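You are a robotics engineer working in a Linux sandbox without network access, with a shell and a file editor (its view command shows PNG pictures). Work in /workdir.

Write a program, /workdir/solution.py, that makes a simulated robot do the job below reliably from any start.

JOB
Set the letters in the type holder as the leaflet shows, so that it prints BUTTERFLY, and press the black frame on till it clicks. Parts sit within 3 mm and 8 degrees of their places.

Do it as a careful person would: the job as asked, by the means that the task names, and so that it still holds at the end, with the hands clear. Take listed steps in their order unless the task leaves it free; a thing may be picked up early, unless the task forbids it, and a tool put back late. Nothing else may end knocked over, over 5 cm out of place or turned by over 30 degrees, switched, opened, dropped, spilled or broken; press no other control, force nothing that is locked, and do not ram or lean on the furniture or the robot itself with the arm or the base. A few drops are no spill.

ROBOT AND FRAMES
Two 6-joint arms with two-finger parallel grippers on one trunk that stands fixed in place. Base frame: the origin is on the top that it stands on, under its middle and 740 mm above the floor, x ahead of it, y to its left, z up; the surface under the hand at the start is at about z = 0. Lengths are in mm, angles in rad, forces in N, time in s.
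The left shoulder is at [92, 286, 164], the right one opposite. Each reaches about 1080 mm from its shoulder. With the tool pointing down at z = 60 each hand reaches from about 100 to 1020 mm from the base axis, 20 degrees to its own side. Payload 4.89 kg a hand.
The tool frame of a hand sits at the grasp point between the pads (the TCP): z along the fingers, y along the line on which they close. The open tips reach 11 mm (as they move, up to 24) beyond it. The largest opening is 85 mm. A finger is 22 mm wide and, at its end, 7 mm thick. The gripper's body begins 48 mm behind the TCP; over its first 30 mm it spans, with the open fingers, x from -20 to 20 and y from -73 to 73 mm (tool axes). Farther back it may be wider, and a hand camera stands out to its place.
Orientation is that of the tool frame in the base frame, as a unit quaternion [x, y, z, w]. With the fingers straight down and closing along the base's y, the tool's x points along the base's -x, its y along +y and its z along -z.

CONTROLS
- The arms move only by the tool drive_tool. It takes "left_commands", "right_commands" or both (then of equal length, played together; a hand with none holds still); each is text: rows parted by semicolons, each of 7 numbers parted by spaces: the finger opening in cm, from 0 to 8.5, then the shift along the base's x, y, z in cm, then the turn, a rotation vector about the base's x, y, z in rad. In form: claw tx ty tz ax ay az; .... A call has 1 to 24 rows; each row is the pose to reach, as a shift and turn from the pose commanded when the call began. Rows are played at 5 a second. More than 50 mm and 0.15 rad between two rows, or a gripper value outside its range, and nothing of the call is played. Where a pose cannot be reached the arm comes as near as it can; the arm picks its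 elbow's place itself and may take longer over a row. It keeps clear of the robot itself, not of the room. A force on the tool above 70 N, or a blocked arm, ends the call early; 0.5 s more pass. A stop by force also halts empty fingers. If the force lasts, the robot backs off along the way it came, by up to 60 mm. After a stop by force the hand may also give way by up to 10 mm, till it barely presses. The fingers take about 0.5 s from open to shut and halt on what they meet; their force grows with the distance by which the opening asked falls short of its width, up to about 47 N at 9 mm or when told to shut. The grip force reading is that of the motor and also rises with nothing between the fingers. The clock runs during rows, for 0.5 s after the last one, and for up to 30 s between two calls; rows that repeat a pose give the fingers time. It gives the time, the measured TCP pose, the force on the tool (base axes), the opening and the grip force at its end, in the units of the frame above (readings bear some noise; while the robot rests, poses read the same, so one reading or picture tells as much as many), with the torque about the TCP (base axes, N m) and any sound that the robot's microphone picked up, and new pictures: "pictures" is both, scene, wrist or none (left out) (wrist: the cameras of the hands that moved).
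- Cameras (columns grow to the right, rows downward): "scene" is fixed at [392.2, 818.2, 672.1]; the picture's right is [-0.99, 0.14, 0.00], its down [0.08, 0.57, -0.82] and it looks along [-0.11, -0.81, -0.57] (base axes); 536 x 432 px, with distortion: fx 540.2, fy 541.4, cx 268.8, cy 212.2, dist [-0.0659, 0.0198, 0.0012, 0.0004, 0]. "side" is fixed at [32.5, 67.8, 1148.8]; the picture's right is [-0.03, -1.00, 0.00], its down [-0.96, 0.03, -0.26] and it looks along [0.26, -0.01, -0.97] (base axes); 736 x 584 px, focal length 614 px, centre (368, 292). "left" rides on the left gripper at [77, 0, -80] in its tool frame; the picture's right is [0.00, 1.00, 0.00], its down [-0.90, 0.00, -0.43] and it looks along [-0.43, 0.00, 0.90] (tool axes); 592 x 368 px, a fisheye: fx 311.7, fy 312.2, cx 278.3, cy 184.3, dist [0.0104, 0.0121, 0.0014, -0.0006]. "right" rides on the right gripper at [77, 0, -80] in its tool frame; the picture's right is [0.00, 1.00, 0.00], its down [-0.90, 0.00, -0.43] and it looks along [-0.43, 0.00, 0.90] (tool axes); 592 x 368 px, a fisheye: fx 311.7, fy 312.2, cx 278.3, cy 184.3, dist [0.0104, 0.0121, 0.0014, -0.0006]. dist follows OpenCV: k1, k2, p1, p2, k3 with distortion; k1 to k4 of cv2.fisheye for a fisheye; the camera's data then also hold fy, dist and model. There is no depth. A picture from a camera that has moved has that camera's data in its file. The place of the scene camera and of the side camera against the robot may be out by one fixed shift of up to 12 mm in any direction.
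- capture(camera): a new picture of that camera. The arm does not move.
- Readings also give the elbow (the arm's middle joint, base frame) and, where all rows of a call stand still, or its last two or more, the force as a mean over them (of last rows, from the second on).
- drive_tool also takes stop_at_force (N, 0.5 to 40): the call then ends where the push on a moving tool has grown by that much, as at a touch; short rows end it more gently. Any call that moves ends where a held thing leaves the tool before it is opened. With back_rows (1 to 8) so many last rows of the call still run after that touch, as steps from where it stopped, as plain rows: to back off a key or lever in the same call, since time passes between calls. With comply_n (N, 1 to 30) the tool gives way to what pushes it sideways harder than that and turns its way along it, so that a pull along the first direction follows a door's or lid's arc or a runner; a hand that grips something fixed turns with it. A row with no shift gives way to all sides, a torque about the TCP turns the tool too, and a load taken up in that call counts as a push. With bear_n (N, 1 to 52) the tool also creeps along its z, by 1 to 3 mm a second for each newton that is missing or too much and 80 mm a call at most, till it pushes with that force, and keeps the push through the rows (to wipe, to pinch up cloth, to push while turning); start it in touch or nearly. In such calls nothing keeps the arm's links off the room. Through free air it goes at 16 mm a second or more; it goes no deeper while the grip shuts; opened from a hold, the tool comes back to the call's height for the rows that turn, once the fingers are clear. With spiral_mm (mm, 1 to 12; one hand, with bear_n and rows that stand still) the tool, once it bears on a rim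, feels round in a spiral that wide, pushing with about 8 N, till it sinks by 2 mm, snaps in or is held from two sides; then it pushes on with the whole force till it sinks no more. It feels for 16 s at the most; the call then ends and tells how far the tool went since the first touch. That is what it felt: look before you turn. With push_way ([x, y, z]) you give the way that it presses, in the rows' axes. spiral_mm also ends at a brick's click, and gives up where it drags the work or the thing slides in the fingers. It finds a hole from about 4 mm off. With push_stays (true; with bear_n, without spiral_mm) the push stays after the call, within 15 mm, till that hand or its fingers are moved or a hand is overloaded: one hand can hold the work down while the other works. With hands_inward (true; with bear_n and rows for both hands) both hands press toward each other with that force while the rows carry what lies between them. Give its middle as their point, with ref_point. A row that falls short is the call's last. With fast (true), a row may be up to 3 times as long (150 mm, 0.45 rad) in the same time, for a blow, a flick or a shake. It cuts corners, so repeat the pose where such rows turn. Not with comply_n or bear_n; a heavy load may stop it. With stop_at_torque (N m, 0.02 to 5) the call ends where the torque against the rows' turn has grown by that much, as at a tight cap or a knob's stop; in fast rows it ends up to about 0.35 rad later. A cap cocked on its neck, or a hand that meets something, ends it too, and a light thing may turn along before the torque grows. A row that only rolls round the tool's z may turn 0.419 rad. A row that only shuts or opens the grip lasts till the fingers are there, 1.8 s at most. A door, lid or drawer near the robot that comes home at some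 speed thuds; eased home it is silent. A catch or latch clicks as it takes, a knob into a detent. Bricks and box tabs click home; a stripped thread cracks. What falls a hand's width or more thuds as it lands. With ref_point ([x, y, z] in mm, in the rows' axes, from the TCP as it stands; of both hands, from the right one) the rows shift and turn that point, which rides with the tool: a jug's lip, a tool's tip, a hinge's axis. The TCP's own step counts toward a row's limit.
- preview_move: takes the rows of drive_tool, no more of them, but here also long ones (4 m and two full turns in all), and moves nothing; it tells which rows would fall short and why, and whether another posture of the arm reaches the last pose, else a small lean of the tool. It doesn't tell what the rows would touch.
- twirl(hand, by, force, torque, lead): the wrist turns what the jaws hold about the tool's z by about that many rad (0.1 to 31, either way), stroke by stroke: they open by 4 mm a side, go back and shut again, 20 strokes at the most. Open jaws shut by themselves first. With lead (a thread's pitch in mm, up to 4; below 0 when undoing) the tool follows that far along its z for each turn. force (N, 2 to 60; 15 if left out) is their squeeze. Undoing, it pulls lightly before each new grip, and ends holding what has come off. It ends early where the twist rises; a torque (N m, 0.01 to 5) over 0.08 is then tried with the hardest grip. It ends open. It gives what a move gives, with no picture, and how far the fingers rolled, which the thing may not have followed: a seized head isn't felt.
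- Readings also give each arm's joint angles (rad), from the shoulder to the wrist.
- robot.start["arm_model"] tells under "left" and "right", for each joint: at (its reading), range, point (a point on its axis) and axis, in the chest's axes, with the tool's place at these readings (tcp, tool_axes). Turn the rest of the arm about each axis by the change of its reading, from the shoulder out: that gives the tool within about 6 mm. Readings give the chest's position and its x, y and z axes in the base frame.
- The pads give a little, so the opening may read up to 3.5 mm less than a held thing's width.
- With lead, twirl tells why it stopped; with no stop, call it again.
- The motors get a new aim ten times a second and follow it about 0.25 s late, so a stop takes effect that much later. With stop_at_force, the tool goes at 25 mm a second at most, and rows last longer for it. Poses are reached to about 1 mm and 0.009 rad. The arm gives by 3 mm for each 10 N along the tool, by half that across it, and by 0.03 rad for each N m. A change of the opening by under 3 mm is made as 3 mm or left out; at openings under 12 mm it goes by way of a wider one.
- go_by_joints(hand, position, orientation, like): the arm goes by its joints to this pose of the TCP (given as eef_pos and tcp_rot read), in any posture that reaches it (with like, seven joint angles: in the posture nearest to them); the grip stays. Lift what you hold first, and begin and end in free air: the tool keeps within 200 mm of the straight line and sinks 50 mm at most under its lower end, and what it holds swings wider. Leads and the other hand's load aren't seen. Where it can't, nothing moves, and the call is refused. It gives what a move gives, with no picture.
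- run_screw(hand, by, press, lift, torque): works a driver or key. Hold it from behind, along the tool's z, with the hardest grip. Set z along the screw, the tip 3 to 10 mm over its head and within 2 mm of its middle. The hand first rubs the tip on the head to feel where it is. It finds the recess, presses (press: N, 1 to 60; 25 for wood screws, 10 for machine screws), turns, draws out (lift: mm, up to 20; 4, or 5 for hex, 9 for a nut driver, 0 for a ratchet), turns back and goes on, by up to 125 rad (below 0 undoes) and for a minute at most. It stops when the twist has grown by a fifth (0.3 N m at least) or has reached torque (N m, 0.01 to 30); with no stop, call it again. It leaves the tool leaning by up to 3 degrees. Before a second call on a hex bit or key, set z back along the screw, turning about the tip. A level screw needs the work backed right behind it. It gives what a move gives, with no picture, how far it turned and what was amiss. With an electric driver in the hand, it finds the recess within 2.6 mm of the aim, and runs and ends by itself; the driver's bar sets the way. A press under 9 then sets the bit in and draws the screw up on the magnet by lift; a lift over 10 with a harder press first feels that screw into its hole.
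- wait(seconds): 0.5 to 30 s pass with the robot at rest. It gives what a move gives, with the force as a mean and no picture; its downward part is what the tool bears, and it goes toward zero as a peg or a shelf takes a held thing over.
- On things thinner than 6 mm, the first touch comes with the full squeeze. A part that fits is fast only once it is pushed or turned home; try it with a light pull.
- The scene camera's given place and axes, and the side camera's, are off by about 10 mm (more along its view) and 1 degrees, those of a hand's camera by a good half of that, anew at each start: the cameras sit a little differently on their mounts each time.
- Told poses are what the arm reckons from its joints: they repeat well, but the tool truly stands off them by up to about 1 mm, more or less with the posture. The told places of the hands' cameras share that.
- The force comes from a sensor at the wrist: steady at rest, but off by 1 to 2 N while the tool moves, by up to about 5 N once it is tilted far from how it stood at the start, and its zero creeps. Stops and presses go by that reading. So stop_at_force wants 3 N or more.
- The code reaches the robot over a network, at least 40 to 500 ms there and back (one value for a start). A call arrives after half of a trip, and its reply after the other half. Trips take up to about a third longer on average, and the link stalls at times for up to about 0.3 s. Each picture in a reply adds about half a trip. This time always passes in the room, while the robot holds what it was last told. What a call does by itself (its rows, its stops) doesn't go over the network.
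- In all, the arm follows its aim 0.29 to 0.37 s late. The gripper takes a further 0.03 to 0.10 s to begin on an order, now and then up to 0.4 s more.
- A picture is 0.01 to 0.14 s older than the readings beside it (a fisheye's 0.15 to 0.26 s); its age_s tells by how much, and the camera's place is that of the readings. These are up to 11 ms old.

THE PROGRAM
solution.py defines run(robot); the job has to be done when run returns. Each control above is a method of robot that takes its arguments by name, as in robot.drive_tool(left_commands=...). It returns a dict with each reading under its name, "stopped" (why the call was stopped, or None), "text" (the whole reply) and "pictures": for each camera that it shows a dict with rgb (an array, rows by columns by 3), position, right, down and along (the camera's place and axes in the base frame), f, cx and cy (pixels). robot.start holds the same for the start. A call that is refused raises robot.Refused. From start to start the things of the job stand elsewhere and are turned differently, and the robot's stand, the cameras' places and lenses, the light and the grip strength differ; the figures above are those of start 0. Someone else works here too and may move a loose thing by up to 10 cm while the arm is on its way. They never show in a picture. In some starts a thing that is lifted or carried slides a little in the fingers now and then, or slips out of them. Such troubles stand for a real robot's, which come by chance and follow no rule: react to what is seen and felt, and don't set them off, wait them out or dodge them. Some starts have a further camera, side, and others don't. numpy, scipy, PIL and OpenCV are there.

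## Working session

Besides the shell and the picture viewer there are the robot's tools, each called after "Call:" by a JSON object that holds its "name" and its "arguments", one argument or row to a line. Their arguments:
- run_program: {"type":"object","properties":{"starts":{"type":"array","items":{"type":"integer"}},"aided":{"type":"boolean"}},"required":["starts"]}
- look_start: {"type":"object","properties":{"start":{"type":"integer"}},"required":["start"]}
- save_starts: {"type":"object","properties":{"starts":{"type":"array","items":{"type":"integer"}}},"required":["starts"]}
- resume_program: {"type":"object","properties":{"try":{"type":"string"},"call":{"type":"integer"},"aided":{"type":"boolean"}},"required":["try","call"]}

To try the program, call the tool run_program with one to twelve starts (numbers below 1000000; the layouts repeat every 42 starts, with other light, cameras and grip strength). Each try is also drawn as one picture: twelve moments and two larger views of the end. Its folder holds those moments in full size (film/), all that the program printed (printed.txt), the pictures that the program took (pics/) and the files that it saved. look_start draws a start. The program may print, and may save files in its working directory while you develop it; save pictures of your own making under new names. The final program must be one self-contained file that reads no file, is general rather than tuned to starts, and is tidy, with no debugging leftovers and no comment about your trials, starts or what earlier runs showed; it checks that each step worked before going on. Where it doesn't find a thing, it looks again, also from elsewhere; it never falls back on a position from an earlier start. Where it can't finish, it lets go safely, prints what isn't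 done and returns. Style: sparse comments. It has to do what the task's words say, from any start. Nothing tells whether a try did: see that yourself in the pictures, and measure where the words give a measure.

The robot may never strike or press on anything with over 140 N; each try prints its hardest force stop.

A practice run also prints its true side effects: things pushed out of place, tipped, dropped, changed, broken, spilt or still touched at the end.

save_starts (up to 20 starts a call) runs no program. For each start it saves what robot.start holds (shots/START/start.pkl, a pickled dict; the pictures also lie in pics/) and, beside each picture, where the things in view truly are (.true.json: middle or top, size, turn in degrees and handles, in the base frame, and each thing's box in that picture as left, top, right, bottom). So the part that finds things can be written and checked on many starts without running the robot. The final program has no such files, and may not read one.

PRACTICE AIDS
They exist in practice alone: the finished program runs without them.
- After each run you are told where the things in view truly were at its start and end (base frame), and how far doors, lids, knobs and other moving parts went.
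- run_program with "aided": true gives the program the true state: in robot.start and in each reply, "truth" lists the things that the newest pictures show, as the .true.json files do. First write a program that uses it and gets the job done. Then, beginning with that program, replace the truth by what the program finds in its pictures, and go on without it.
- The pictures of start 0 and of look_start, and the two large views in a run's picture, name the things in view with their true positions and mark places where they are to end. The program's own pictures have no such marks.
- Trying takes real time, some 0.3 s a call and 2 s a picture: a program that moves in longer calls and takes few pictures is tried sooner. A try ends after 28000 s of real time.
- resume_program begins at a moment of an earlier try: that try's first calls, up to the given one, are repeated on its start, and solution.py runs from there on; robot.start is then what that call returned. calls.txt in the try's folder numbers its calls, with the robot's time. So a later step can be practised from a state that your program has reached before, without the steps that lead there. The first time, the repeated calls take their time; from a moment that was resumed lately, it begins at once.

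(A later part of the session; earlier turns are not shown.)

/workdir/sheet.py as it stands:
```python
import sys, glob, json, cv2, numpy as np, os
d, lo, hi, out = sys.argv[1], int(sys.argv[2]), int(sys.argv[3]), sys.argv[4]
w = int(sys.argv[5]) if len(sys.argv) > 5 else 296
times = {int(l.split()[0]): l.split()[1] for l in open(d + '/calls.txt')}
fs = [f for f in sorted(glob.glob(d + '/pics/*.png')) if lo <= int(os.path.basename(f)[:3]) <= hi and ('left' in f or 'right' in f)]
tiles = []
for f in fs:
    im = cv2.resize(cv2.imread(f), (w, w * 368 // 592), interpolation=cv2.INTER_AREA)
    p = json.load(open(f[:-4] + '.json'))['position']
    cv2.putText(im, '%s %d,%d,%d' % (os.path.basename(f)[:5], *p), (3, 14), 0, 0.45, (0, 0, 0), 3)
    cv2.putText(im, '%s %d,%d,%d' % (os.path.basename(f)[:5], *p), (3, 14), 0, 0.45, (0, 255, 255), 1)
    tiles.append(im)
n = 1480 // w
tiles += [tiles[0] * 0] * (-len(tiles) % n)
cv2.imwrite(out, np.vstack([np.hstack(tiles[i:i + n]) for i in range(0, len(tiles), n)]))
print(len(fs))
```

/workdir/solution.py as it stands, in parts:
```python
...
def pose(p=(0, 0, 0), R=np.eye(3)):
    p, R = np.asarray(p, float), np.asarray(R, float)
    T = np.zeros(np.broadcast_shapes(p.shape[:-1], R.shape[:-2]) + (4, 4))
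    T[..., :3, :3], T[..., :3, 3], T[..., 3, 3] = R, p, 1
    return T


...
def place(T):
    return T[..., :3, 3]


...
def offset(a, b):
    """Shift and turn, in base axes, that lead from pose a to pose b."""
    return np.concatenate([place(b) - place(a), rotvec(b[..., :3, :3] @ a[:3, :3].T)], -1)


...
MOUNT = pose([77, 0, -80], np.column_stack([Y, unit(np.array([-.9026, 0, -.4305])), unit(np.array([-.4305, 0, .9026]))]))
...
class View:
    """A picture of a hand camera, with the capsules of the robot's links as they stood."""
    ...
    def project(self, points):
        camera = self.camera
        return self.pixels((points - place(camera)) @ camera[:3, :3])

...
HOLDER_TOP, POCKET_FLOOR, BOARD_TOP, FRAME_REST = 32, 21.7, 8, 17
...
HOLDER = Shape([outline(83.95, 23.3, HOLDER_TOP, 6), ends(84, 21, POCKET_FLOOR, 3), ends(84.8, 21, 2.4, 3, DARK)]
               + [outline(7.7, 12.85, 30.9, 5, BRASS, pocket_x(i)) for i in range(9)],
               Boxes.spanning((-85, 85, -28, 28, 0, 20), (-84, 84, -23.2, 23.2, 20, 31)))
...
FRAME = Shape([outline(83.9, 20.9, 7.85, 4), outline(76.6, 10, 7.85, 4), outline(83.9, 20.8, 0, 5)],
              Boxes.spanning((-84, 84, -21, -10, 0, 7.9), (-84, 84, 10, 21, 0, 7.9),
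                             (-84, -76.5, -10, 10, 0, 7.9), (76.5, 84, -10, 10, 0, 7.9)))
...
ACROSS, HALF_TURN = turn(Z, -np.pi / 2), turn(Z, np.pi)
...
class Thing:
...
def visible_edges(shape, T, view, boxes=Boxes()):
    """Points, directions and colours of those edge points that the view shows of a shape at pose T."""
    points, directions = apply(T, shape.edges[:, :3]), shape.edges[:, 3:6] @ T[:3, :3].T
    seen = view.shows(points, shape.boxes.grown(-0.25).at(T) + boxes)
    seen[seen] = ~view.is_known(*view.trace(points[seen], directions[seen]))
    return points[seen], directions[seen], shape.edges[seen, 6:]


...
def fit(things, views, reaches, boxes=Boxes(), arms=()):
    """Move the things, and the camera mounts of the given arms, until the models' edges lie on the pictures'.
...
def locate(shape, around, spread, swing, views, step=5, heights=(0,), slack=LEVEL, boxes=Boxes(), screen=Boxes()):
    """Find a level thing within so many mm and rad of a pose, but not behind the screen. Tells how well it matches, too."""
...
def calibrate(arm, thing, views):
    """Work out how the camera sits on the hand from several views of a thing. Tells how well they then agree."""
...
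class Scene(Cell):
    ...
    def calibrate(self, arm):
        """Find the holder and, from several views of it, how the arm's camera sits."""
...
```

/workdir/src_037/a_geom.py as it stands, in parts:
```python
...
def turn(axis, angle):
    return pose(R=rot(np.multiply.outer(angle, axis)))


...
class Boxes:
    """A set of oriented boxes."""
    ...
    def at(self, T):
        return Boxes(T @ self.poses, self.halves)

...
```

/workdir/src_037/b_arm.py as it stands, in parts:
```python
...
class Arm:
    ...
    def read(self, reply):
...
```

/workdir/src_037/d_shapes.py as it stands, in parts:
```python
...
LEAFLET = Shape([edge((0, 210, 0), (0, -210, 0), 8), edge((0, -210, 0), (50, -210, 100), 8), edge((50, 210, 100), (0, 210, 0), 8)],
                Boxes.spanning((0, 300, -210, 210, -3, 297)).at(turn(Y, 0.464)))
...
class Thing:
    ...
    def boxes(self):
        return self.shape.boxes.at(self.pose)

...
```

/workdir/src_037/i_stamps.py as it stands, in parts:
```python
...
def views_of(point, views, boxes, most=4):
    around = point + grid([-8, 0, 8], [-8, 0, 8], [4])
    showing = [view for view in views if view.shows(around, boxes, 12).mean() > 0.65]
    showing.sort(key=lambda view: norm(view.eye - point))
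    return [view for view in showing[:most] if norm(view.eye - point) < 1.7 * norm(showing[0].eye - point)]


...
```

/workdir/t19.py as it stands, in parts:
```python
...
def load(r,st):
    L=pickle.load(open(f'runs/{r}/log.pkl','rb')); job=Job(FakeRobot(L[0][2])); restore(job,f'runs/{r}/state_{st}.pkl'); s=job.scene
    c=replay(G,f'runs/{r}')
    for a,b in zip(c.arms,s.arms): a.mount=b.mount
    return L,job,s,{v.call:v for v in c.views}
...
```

View /workdir/v/s271b.png

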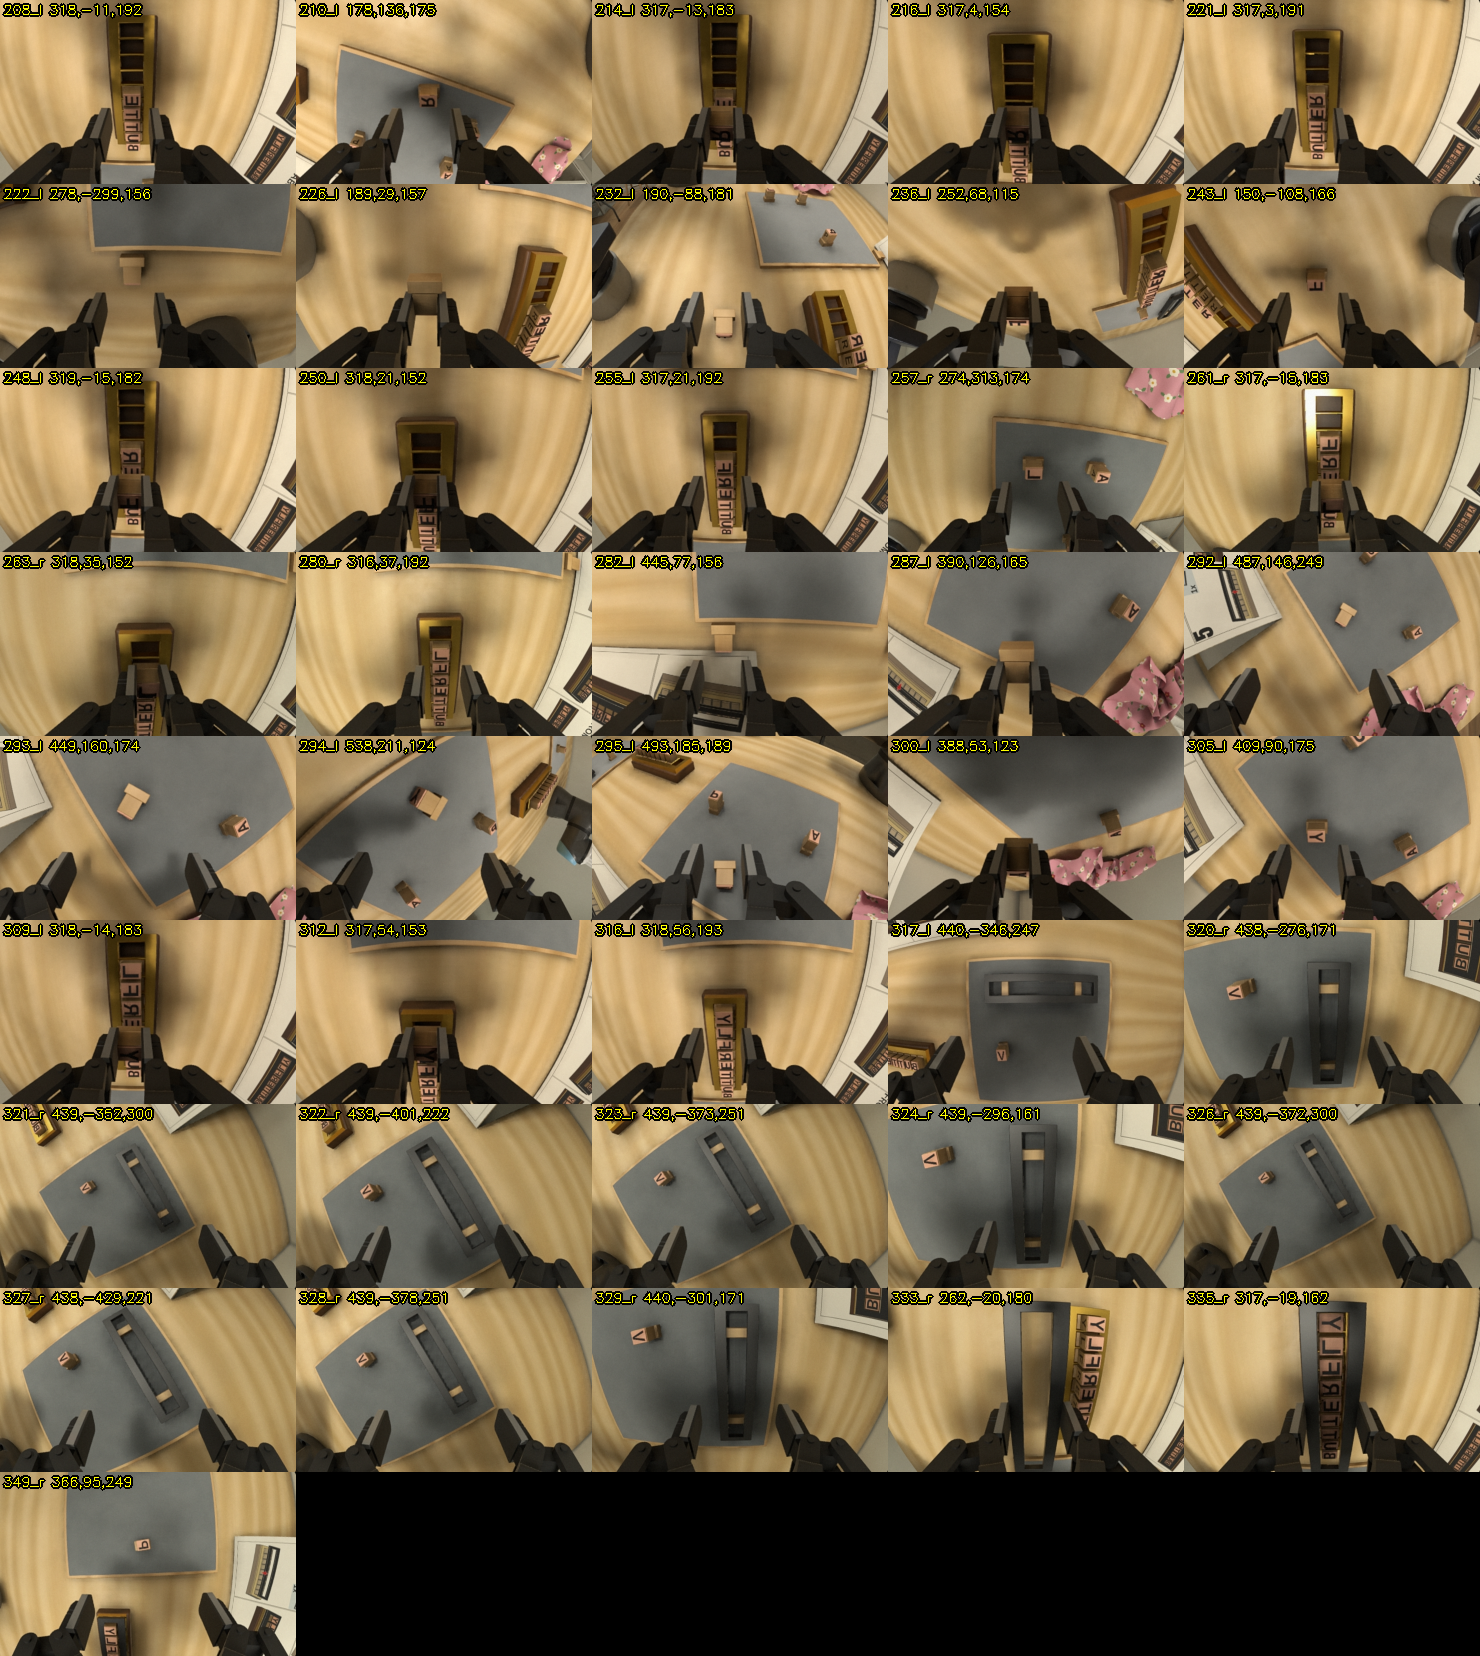

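```bash
cd /workdir && for f in runs/0{2,3}*/notes.txt; do m=$(grep -a "frame " $f | grep -av "> frame\|settled\|search" | sed 's/.*frame \([0-9.-]*\).*/\1/' | tr '\n' ' '); [ -n "$m" ] && echo -n "$(dirname $f | sed 's/runs\///;s/_start/:/') $m| "; done | fold -w 220; echo; cat t19.py; cat src/g_fit.py | sed -n 1,92p; sed -n 44,80p src/d_shapes.py
```

```text
020:85 0.60 0.62 | 020:86 0.62 0.62 | 020:89 0.68 0.66 | 020:92 0.52 0.50 | 021:85 0.00 0.81 0.79 0.69 0.72 0.65 0.80 0.77 0.78 0.59 0.75 0.67 0.60 0.61 0.75 0.76   | 023:101 0.69 0.63 | 023:102 0.51 0.63 | 023:95 0.60 0
.59 | 023:96 0.00 0.34 0.00 0.52 0.45 | 023:99 0.67 0.66 | 025:105 0.59 0.58 | 025:116 0.64 0.59 | 025:118 0.61 0.61 | 025:124 0.58 0.59 | 025:137 0.57 0.61 | 026:111 0.63 0.68 | 026:130 0.55 0.66 | 026:135 0.60 0.60 | 0
26:139 0.59 0.58 | 026:145 0.57 0.59 | 027:106 0.60 0.56 | 027:107 0.62 0.61 0.67 | 027:108 0.58 0.59 | 027:109 0.61 0.58 | 027:110 0.55 0.61 | 027:132 0.58 0.60 | 028:85 0.83 0.81 0.78 0.51 0.57 0.54 0.59 | 029:107 0.65
 | 030:113 0.55 0.62 | 030:115 0.57 0.57 | 030:117 0.53 0.60 | 030:119 0.61 0.55 | 031:126 0.55 0.62 | 031:140 0.66 0.54 | 031:142 0.63 0.60 | 031:154 0.57 0.60 | 034:140 0.55 0.55 | 035:154 0.64 0.62 | 037:120 0.59 0.57
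 | 037:121 0.57 0.55 | 037:122 0.65 0.54 | 037:146 0.63 0.66 | 037:198 0.56 0.61 | 037:220 0.50 0.61 | 
from dev import *
G={}; exec(source('abcdefgijk')+open('dev_log.py').read(),G); globals().update(G); G['note']=lambda *a:None
def load(r,st):
    L=pickle.load(open(f'runs/{r}/log.pkl','rb')); job=Job(FakeRobot(L[0][2])); restore(job,f'runs/{r}/state_{st}.pkl'); s=job.scene
    c=replay(G,f'runs/{r}')
    for a,b in zip(c.arms,s.arms): a.mount=b.mount
    return L,job,s,{v.call:v for v in c.views}
def crop(v,p,th=None,s=3,w=130):
    im=draw(v,v.project(visible_edges(th.shape,th.pose,v)[0]) if th else [],s,r=7)
    return cv2.getRectSubPix(im,(w*3,w*3),tuple(map(float,v.project(np.array(p,float))*s)))
if __name__=='__main__':
    ims=[]
    L,job,s,V=load('020_start85','s'); B=[t for t in s.stamps if t.letter=='B'][0]; print(B.merit,B.likeness)
    for i in 33,35:
        v=V[i]; s.discount_fixtures(v); e=examine(s,B.middle,[v],s.in_the_way([B]),B); print(i,e.merit,e.match,e.likeness,e.middle,tilt(e.pose)); ims.append(crop(v,B.middle,e))
    for i in range(36,46):
        r=L[i][2]
        if 'left_eef_pos' in r: print(i,r['left_eef_pos'],r['left_force'],r['left_finger_gap'],str(r['stopped'])[:20])
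    L,job,s,V=load('020_start86',7)
    v=V[max(k for k in V if k<=183)]; print(v.call); ims.append(crop(v,s.holder.middle+[0,30,30],s.holder,1.3))
    L,job,s,V=load('020_start87','s'); p=np.array([256,20,7.]); W=[v for k,v in V.items() if k<32]
    for v in W: s.discount_fixtures(v)
    boxes=s.in_the_way(s.stamps); some=views_of(p,W,boxes); print([v.call for v in some])
    e=examine(s,p,some,boxes); print(e.merit,e.middle,[(t.letter,t.middle.round().tolist(),round(float(t.merit),2)) for t in s.stamps if norm(t.middle-p)<90 or not t.letter])
    sp,_=busy_spots(s,s.holder.middle,(330,470),W,boxes); print([q for q in sp if norm(q-p)<50])
    ims+=[crop(v,p,e) for v in some[:1]]
    for k,v in V.items():
        if k>31 and k<108 and views_of(p,[v],Boxes()) and norm(v.eye-p)<300: print(k,round(float(examine(s,p,[v],boxes).merit),2),round(float(examine(s,np.array([206,28,7.]),[v],boxes).merit),2),end='; ')
    ims+=[crop(V[k],p) for k in (34,44) if k in V][:2]
    mont(ims,3,'v/a.png')
# ---------------------------------------------------------------- fitting models to pictures

def visible_edges(shape, T, view, boxes=Boxes()):
    """Points, directions and colours of those edge points that the view shows of a shape at pose T."""
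    points, directions = apply(T, shape.edges[:, :3]), shape.edges[:, 3:6] @ T[:3, :3].T
    seen = view.shows(points, shape.boxes.grown(-0.25).at(T) + boxes)
    seen[seen] = ~view.is_known(*view.trace(points[seen], directions[seen]))
    return points[seen], directions[seen], shape.edges[seen, 6:]


def direction_bin(normals):
    return np.round(np.arctan2(normals[..., 1], normals[..., 0]) * BINS / np.pi).astype(int) % BINS


def search(shape, poses, shifts, views, reach):
    """How well the edges show, for each pose moved by each of the shifts. The shifts have to be small."""
    total, count = np.zeros((len(poses), len(shifts))), np.zeros(len(poses))
    middle = place(poses).mean(0)
    for view in views:
        points, directions = apply(poses, shape.edges[:, :3]), shape.edges[:, 3:6] @ np.swapaxes(poses[:, :3, :3], 1, 2)
        eyes = apply(inv(poses), view.eye[None])
        seen = view.shows(points) & ~shape.boxes.grown(-0.25).hide(shape.edges[None, :, :3], eyes)
        uv, normals = view.trace(points, directions)
        maps = view.evidence(reach)
        bins = direction_bin(normals)
        moves = (view.project(middle + shifts) - view.project(middle)).astype(np.float32)
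        for i in np.flatnonzero(seen.any(1)):
            u, v = (np.clip(uv[i, seen[i], k, None].astype(np.float32) + moves[:, k] + 1.5, 0, view.size[k] + 1).astype(int)
                    for k in (0, 1))
            total[i] += maps[bins[i, seen[i], None], v, u].sum(0)
        count += seen.sum(1)
    return total / (count[:, None] + 0.15 * len(shape.edges))


def sweep(shape, rests, positions, views, screen):
    """The best of the poses that a shape takes when each resting pose is carried to each of the positions."""
    edges = shape.edges[::1 + len(shape.edges) // 130]
    scores = np.zeros((len(rests), len(positions)))
    for view, (i, rest) in itertools.product(views, enumerate(rests)):
        uv, normals = view.trace(apply(rest, edges[:, :3]) + positions[:, None], edges[:, 3:6] @ rest[:3, :3].T)
        u, v = np.moveaxis(np.clip(uv + 1.5, 0, view.size + 1).astype(int), -1, 0)
        scores[i] += view.evidence(3)[direction_bin(normals), v, u].mean(1)
    scores *= ~screen.hide(positions, views[0].eye)
    i, j = np.unravel_index(np.argmax(scores), scores.shape)
    return pose(positions[j]) @ rests[i]


def fit(things, views, reaches, boxes=Boxes(), arms=()):
    """Move the things, and the camera mounts of the given arms, until the models' edges lie on the pictures'.

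    Each thing is drawn to its expected pose as firmly as its slack says. Tells the share of edge points that match.
    """
    slack = np.concatenate([thing.slack for thing in things] + [MOUNT_SLACK] * len(arms))
    for reach in reaches:
        rows, misses, trust = [], [], []
        for (i, thing), view in itertools.product(enumerate(things), views):
            points, directions, colours = visible_edges(thing.shape, thing.pose, view, boxes)
            uv, normals = view.trace(points, directions)
            miss, contrast = view.find_edges(uv, normals, colours, reach)
            slope = 100 * dot(view.project(points[:, None] + 0.01 * np.eye(3)) - uv[:, None], normals[:, None])
            row = np.zeros((len(points), len(slack) // 6, 6))
            row[:, i] = np.hstack([slope, np.cross(points - thing.middle, slope)])
            if view.arm in arms:
                axes = view.camera[:3, :3]
                row[:, len(things) + arms.index(view.arm)] = -np.hstack([slope @ axes, np.cross(points - view.eye, slope) @ axes])
            rows.append(row.reshape(-1, len(slack)))
            misses.append(miss)
            trust.append(np.clip((contrast - 0.15) / 0.6, 0, 1))
        rows, misses, trust = np.vstack(rows), np.concatenate(misses), np.concatenate(trust)
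        pull = np.concatenate([offset(thing.pose, thing.expected) for thing in things] + [-offset(pose(), arm.mount) for arm in arms])
        left = misses
        for scale in np.maximum(0.8, reach / np.linspace(1.2, 4, 6)):
            weighted = rows.T * trust / (1 + (left / scale) ** 2) ** 2
            step = np.linalg.solve(weighted @ rows + np.diag(slack ** -2), weighted @ misses + pull / slack ** 2)
            left = misses - rows @ step
        steps = step.reshape(-1, 6)
        for thing, step in zip(things, steps):
            thing.pose = displaced(thing.pose, step)
        for arm, step in zip(arms, steps[len(things):]):
            arm.mount = arm.mount @ twist(step)
    return (trust * np.exp(-left ** 2)).sum() / (len(trust) + 10)


def locate(shape, around, spread, swing, views, step=5, heights=(0,), slack=LEVEL, boxes=Boxes(), screen=Boxes()):
    """Find a level thing within so many mm and rad of a pose, but not behind the screen. Tells how well it matches, too."""
    size = np.ptp(shape.edges[:, :2], axis=0).max()
    positions = place(around) + grid(*(np.arange(-(s // step), s // step + 1) * step for s in spread), heights)
    angles = np.linspace(-swing, swing, 2 * int(swing * size / step / 2.5) + 1)
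    thing = Thing(shape, sweep(shape, turn(Z, angles) @ pose(R=around[:3, :3]), positions, views, screen), slack)
    return thing, fit([thing], views, (4, 3, 2, 2), boxes)


HOLDER = Shape([outline(83.95, 23.3, HOLDER_TOP, 6), ends(84, 21, POCKET_FLOOR, 3), ends(84.8, 21, 2.4, 3, DARK)]
               + [outline(7.7, 12.85, 30.9, 5, BRASS, pocket_x(i)) for i in range(9)],
               Boxes.spanning((-85, 85, -28, 28, 0, 20), (-84, 84, -23.2, 23.2, 20, 31)))
BOARD = Shape([outline(124.5, 114.5, BOARD_TOP, 7, WOOD)], Boxes.spanning((-130, 130, -120, 120, 0, BOARD_TOP)))
BOARD_RIM = Shape([BOARD.edges, outline(130, 120, BOARD_TOP, 7), outline(130, 120, 0, 7)], BOARD.boxes)
FRAME = Shape([outline(83.9, 20.9, 7.85, 4), outline(76.6, 10, 7.85, 4), outline(83.9, 20.8, 0, 5)],
              Boxes.spanning((-84, 84, -21, -10, 0, 7.9), (-84, 84, 10, 21, 0, 7.9),
                             (-84, -76.5, -10, 10, 0, 7.9), (76.5, 84, -10, 10, 0, 7.9)))
LEAFLET = Shape([edge((0, 210, 0), (0, -210, 0), 8), edge((0, -210, 0), (50, -210, 100), 8), edge((50, 210, 100), (0, 210, 0), 8)],
                Boxes.spanning((0, 300, -210, 210, -3, 297)).at(turn(Y, 0.464)))
TABLE_END = edge((0, -200, 0), (0, 200, 0), 5)
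WALL = Shape([TABLE_END], Boxes.spanning((5, 300, -1500, 1500, 0, 1200)))
SHELF = Shape([TABLE_END], Boxes.spanning((5, 600, -1500, 1500, 0, 280), (15, 600, -1500, -110, 0, 1200)))
ACROSS, HALF_TURN = turn(Z, -np.pi / 2), turn(Z, np.pi)


LEVEL = np.array([30, 30, 0.1, 0.001, 0.001, 0.5])
NEARLY_LEVEL = np.array([30, 30, 1, 0.004, 0.004, 0.5])
LOOSE = np.array([30, 30, 3, 0.15, 0.15, 0.5])
ANYHOW = np.array([30, 30, 12, 0.1, 0.1, 0.5])
HELD = np.array([2, 2, 1, 0.04, 0.04, 0.02])


class Thing:
    def __init__(self, shape, T=pose(), slack=LEVEL):
        self.shape, self.pose, self.expected, self.slack = shape, T, T, slack
        self.failed = set()

    @property
    def boxes(self):
        return self.shape.boxes.at(self.pose)

    @property
    def middle(self):
        return place(self.pose)
```

```bash
cd /workdir && cat > t40.py <<'EOF'
import json, sys, cv2, numpy as np
from solution import *
class Stub:
    def __init__(self): self.mount = pose()
def view(arm, run, name, gap=85):
    p = json.load(open(f'runs/{run}/pics/{name}.json')); p['rgb'] = cv2.imread(f'runs/{run}/pics/{name}.png')[..., ::-1].copy()
    R = Rotation.from_matrix(np.column_stack([p['right'], p['down'], p['along']])).as_matrix() @ MOUNT[:3, :3].T
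    arm.tcp, arm.gap = pose(np.array(p['position']) - R @ place(MOUNT), R), gap
    return View(arm, p, [])
def show(v, th, s=2):
    im = cv2.resize((255 * (v.rgb[..., ::-1] / 255) ** 0.55).astype(np.uint8), None, fx=s, fy=s, interpolation=cv2.INTER_CUBIC)
    for u in v.project(visible_edges(th.shape, th.pose, v)[0]): cv2.circle(im, tuple(map(int, (u + .5) * s)), 1, (0, 255, 0), -1)
    c = v.project(th.middle) * s
    return cv2.getRectSubPix(im, (370, 700), (float(c[0]), 350.))
if __name__ == '__main__':
    run = '040_start271'; R, L = Stub(), Stub()
    H = Thing(HOLDER, pose([317, -97, 0]) @ ACROSS)
    print(calibrate(R, H, [view(R, run, n + '_right') for n in ('006', '008', '011')]), H.middle)
    print(calibrate(L, H, [view(L, run, n + '_left') for n in ('028', '029', '033')]), H.middle)
    T = pose([439, -377, FRAME_REST]) @ ACROSS; ims = []
    for n, arm, gap in [('317_left', L, 85), ('320_right', R, 66), ('321_right', R, 66), ('322_right', R, 66), ('323_right', R, 66), ('324_right', R, 66), ('329_right', R, 66)]:
        v = view(arm, run, n, gap)
        f, m = locate(FRAME, T, (12, 12), 0.05, [v], 2)
        g = Thing(FRAME, T); m2 = fit([g], [v], (3, 2, 2))
        print(n, round(m, 2), offset(T, f.pose).round(2), round(m2, 2), offset(T, g.pose).round(2), v.noise.round(2))
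        if n[:3] in ('317', '320', '324', '329'): ims.append(show(v, f))
    cv2.imwrite('v/a.png', np.hstack(ims))
EOF
python3 t40.py; grep -n "^MOUNT\|^FRAME_REST\|FRAME_REST" src/*.py | head
```

```text
0.8377226327227787 [ 3.16845495e+02 -9.73101182e+01 -5.45360444e-04]
0.8256403299667073 [ 3.17534289e+02 -9.64934165e+01  1.28867692e-03]
317_left 0.58 [ 1.31  1.02 -0.01  0.   -0.    0.  ] 0.58 [ 1.31  1.01 -0.01  0.   -0.    0.  ] 0.06
320_right 0.63 [ 0.99  0.27 -0.01  0.    0.    0.01] 0.63 [ 1.    0.27 -0.01  0.    0.    0.01] 0.08
321_right 0.46 [-0.41  0.6   0.01 -0.   -0.    0.01] 0.47 [-0.4   0.6   0.01 -0.   -0.    0.01] 0.09
322_right 0.64 [0.78 0.2  0.03 0.   0.   0.01] 0.64 [0.77 0.21 0.03 0.   0.   0.01] 0.08
323_right 0.52 [ 0.4   0.37  0.04 -0.   -0.    0.01] 0.51 [ 0.4   0.35  0.04 -0.   -0.    0.01] 0.08
324_right 0.59 [ 0.93 -0.26 -0.06  0.    0.    0.01] 0.59 [ 0.91 -0.25 -0.06  0.    0.    0.01] 0.07
329_right 0.56 [ 1.   -0.22 -0.04  0.    0.    0.  ] 0.56 [ 0.97 -0.23 -0.03  0.    0.    0.  ] 0.08
src/b_arm.py:4:MOUNT = pose([77, 0, -80], np.column_stack([Y, unit(np.array([-.9026, 0, -.4305])), unit(np.array([-.4305, 0, .9026]))]))
src/b_arm.py:5:MOUNT_SLACK = np.array([5, 5, 9, 0.01, 0.01, 0.01])
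src/d_shapes.py:4:HOLDER_TOP, POCKET_FLOOR, BOARD_TOP, FRAME_REST = 32, 21.7, 8, 17
src/j_scene.py:125:        around = pose(self.holder.middle + [130, -260, FRAME_REST]) @ ACROSS
src/j_scene.py:201:        heights = 0, BOARD_TOP, FRAME_REST, HOLDER_TOP, POCKET_FLOOR + 2 * HALF_HEIGHT
```

View /workdir/v/a.png

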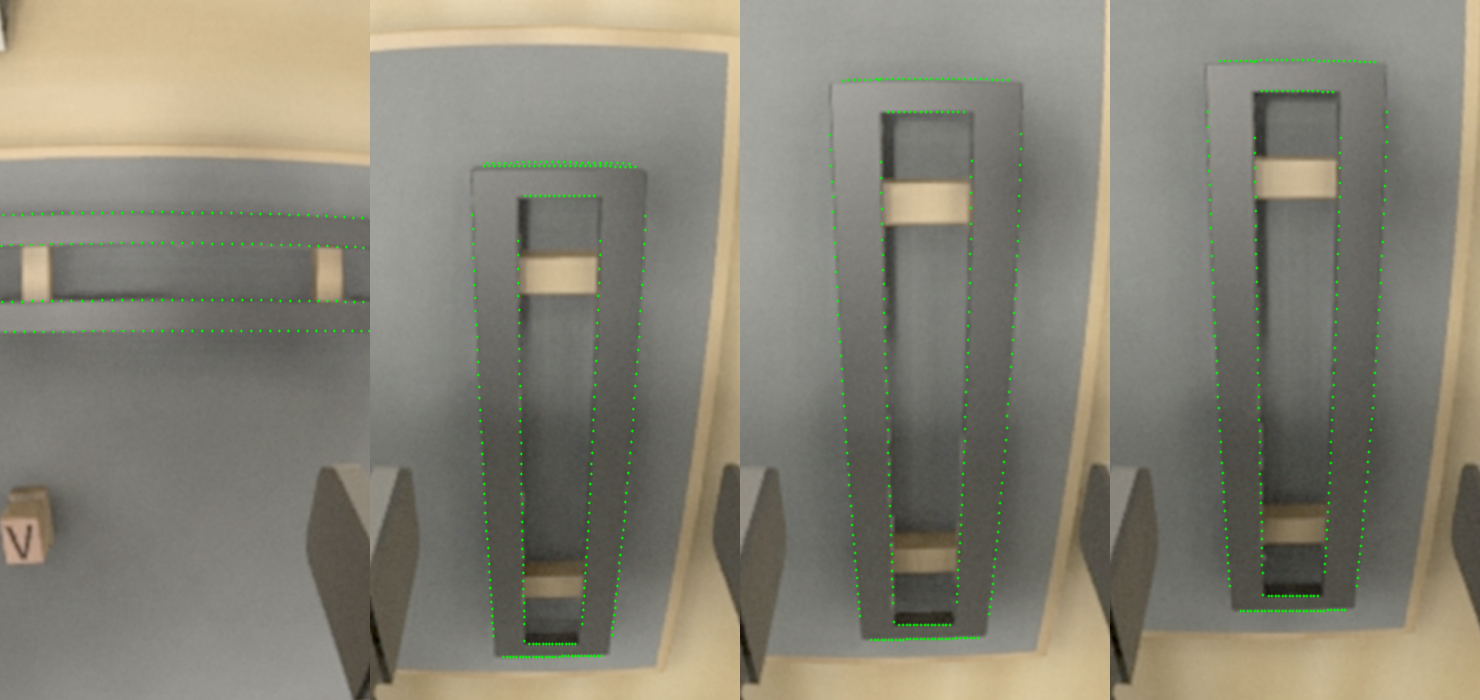

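```bash
cd /workdir && cat > t41.py <<'EOF'
from t40 import *
import glob, os
TRUE = {'039_start123': ((317,-97),(427,-370,-92)), '039_start125': ((317,-97),(418,-364,-94)), '039_start201': ((317,3),(451,-258,-96)), '039_start212': ((317,3),(458,-258,-88)),
 '039_start233': ((217,3),(350,-269,-88)), '039_start244': ((267,-47),(367,-319,-103)), '040_start250': ((267,-47),(398,-314,-88)), '040_start263': ((267,-47),(387,-302,-90)),
 '040_start271': ((317,-97),(439,-377,-90)), '040_start299': ((317,3),(453,-281,-94)), '040_start352': ((317,-97),(442,-363,-84)), '040_start366': ((317,3),(437,-252,-90))}
for run, (h, f) in TRUE.items():
    names = [os.path.basename(p)[:-4] for p in sorted(glob.glob(f'runs/{run}/pics/*_right.png'))][1:]
    R = Stub(); H = Thing(HOLDER, pose([*h, 0]) @ ACROSS)
    c = calibrate(R, H, [view(R, run, n) for n in names[1:4]])
    wide = [view(R, run, names[4])]; near = [view(R, run, n) for n in names[5:12]]
    T = pose([*f[:2], FRAME_REST]) @ turn(Z, np.radians(f[2]))
    around = pose(H.middle + [130, -260, FRAME_REST]) @ ACROSS
    fr, m = locate(FRAME, around, (150, 180), 0.6, wide, screen=LEAFLET.boxes.at(pose(H.middle + 225 * X)))
    out = [run[-3:], round(c, 2), 'wide', round(m, 2), (fr.middle - place(T))[:2].round()]
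    near = views_of(fr.middle, near, Boxes())
    for spread in (10, 16), (16, 60):
        g, m = locate(FRAME, fr.pose, spread, 0.04, near, 2); out += [spread, round(m, 2), (g.middle - place(T))[:2].round()]
    print(*out, len(near))
EOF
python3 t41.py; grep -ah " frame [0-9]" runs/0{2,3}*/notes.txt | awk '{print}' | cut -c1-90 | sed -n 1,6p
```

```text
123 0.82 wide 0.65 [ 1. -1.] (10, 16) 0.75 [0. 0.] (16, 60) 0.75 [0. 0.] 3
125 0.86 wide 0.63 [-1.  1.] (10, 16) 0.44 [-1.  0.] (16, 60) 0.44 [-1.  0.] 4
201 0.82 wide 0.58 [ 0. -0.] (10, 16) 0.7 [1. 0.] (16, 60) 0.7 [1. 0.] 3
212 0.86 wide 0.7 [ 0. -1.] (10, 16) 0.7 [ 0. -1.] (16, 60) 0.7 [ 0. -1.] 4
233 0.79 wide 0.73 [-1. -2.] (10, 16) 0.7 [-1. -1.] (16, 60) 0.7 [-1. -1.] 4
244 0.83 wide 0.56 [-0. -0.] (10, 16) 0.63 [-1. -0.] (16, 60) 0.63 [-1. -0.] 3
250 0.82 wide 0.47 [-1. -1.] (10, 16) 0.61 [-1. -0.] (16, 60) 0.61 [-1. -0.] 4
263 0.83 wide 0.53 [-1. -2.] (10, 16) 0.59 [ 0. -1.] (16, 60) 0.59 [ 0. -1.] 4
271 0.84 wide 0.61 [ 0. -2.] (10, 16) 0.54 [-0. -1.] (16, 60) 0.54 [-0. -1.] 3
299 0.83 wide 0.58 [-2. -1.] (10, 16) 0.46 [-1. -0.] (16, 60) 0.46 [-1. -0.] 3
352 0.83 wide 0.64 [1. 2.] (10, 16) 0.62 [-1.  1.] (16, 60) 0.62 [-1.  1.] 3
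366 0.84 wide 0.7 [0. 1.] (10, 16) 0.7 [0. 0.] (16, 60) 0.7 [0. 0.] 3
227 598s frame 0.60 [ 0.19  0.11  0.04 -0.    0.   -0.  ]
229 602s frame 0.62 [-0.3  -0.3   0.02 -0.   -0.    0.  ]
204 547s frame 0.62 [ 0.88  0.17  0.03  0.    0.   -0.  ]
205 550s frame 0.62 [-0.65 -0.27 -0.06  0.   -0.    0.  ]
155 435s frame 0.68 [-0.01 -0.77 -0.01 -0.   -0.   -0.  ]
158 444s frame 0.66 [-0.3   0.79  0.01 -0.   -0.    0.  ]
```

```bash
cd /workdir && cat > t42.py <<'EOF'
from t40 import *
import glob, os, time
exec(open('t41.py').read().split('for run')[0].split('import glob, os')[1])
rng = np.random.default_rng(0)
for run, (h, f) in TRUE.items():
    arms = {}
    for side, first in ('right', 1), ('left', 0):
        names = [os.path.basename(p)[:-4] for p in sorted(glob.glob(f'runs/{run}/pics/*_{side}.png'))][1:]
        arms[side] = Stub(); calibrate(arms[side], Thing(HOLDER, pose([*h, 0]) @ ACROSS), [view(arms[side], run, n) for n in names[first:first + 3]])
    T = pose([*f[:2], FRAME_REST]) @ turn(Z, np.radians(f[2]))
    names = sorted(os.path.basename(p)[:-4] for p in glob.glob(f'runs/{run}/pics/*t.png'))[-12:]
    names = [n for n in names if norm(np.array(json.load(open(f'runs/{run}/pics/{n}.json'))['position'][:2]) - f[:2]) < 125][-2:]
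    out = [run[-3:]]
    for n in names:
        v = view(arms[n[4:]], run, n, 75); out.append('|')
        for d in 0, 25, -45, 90:
            G = T @ pose([d, rng.uniform(-3, 3), 0])
            a, ma = locate(FRAME, G, (12, 12), 0.05, [v], 2)
            t = time.time(); b, mb = locate(FRAME, G, (105, 105), 0.05, [v], 3); t = time.time() - t
            out.append('%.2f/%d>%.2f/%d' % (ma, norm(a.middle - place(T)), mb, norm(b.middle - place(T))))
    print(*out, round(t, 1))
EOF
python3 t42.py; grep -n "def frame_plans" -A22 src/f_grasp.py; python3 sheet.py runs/040_start250 47 400 v/s250.png 246
```

```text
123 | 0.61/1>0.61/1 0.49/24>0.61/1 0.37/36>0.61/1 0.15/80>0.61/1 | 0.55/0>0.58/0 0.32/23>0.58/0 0.40/32>0.58/0 0.16/83>0.58/0 0.5
125 | 0.54/1>0.54/1 0.38/25>0.54/1 0.38/36>0.40/27 0.12/79>0.54/1 | 0.60/0>0.60/0 0.34/22>0.60/0 0.38/31>0.60/0 0.18/80>0.60/0 0.4
201 | 0.58/0>0.58/0 0.50/26>0.58/0 0.40/35>0.58/0 0.26/76>0.58/0 | 0.63/0>0.64/0 0.44/16>0.63/0 0.47/33>0.64/0 0.21/80>0.64/0 0.4
212 | 0.58/2>0.47/22 0.49/27>0.58/2 0.41/34>0.58/2 0.17/76>0.58/2 | 0.65/0>0.65/0 0.36/24>0.58/0 0.44/33>0.58/0 0.16/83>0.58/0 0.4
233 | 0.61/0>0.61/0 0.42/26>0.61/0 0.34/36>0.61/0 0.12/80>0.61/0 | 0.60/0>0.60/0 0.45/10>0.60/0 0.46/33>0.60/0 0.20/85>0.60/0 0.4
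244 | 0.56/1>0.56/1 0.37/27>0.56/1 0.35/34>0.56/1 0.12/84>0.56/1 | 0.56/0>0.56/0 0.34/17>0.56/0 0.44/31>0.56/0 0.17/81>0.44/6 0.4
250 | 0.46/1>0.38/22 0.38/28>0.35/26 0.32/35>0.37/22 0.16/84>0.46/1 | 0.52/1>0.52/1 0.29/23>0.52/1 0.33/32>0.52/1 0.20/91>0.52/1 0.4
263 | 0.56/0>0.56/0 0.39/25>0.56/0 0.35/35>0.56/0 0.09/81>0.56/0 | 0.58/0>0.58/0 0.37/23>0.56/0 0.42/33>0.57/0 0.21/84>0.57/0 0.4
271 | 0.56/0>0.39/26 0.46/26>0.56/0 0.37/36>0.56/0 0.14/90>0.56/0 | 0.56/1>0.56/1 0.35/23>0.56/1 0.45/38>0.56/1 0.17/76>0.56/1 0.5
299 | 0.66/0>0.51/26 0.51/23>0.66/0 0.47/34>0.66/0 0.21/78>0.66/0 | 0.43/0>0.43/0 0.25/16>0.43/0 0.30/32>0.46/0 0.13/85>0.46/0 0.5
352 | 0.62/1>0.62/1 0.49/24>0.62/1 0.44/31>0.62/1 0.15/92>0.62/1 | 0.54/0>0.54/0 0.33/22>0.45/6 0.39/33>0.54/0 0.16/82>0.54/0 0.4
366 | 0.65/0>0.65/0 0.52/26>0.65/0 0.45/30>0.65/0 0.19/82>0.65/0 | 0.63/0>0.63/0 0.38/16>0.63/0 0.46/33>0.63/0 0.19/81>0.63/0 0.5
173:    def frame_plans(self, frame, seat, home):
174-        """Straight to the seat, if one is given and that can be; else back to where it lay, if need be by one rail."""
175-        stands = np.array([home, home @ HALF_TURN]), dict.fromkeys(self.cell.arms, np.zeros(2))
176-        for entry in ENTRIES[:2]:
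177-            options = self.options(frame, entry, FRAME_GRIPS, [42] * 2, [0, 1], [0] * 2)
178-            if seat is None:
179-                yield from self.restagings(frame, options, *stands)
180-            else:
181-                yield from (grasp for grasp in options if self.cell.strain(grasp.arm, seat[None] @ grasp.grip, grasp.idle) < 1.5)
182-        yield from self.restagings(frame, self.options(frame, ENTRIES[1], RAIL_GRIPS, [11] * 4, [2, 3, 4, 5], [0] * 4), *stands)
183-
184-    def flips(self, frame):
185-        """Ways to take the frame by one end and turn it over where it lies."""
186-        for grasp in self.options(frame, ENTRIES[0], END_GRIPS, [42] * 4, [6, 7, 8, 9], [0] * 4):
187-            for stand in frame.pose, frame.pose @ HALF_TURN:
188-                path = stand @ toppling() @ (HALF_TURN if grasp.grip[2, 0] > 0 else pose())
189-                smooth = abs(np.diff(grasp.arm.solve(path), axis=0)).max() < 0.6
190-                if smooth and self.cell.room(grasp.arm, path, grasp.opening, [frame], grasp.idle).min() > 3:
191-                    grasp.path = path
192-                    yield grasp
193-
194-
195-def raising(rest, width):
59
```

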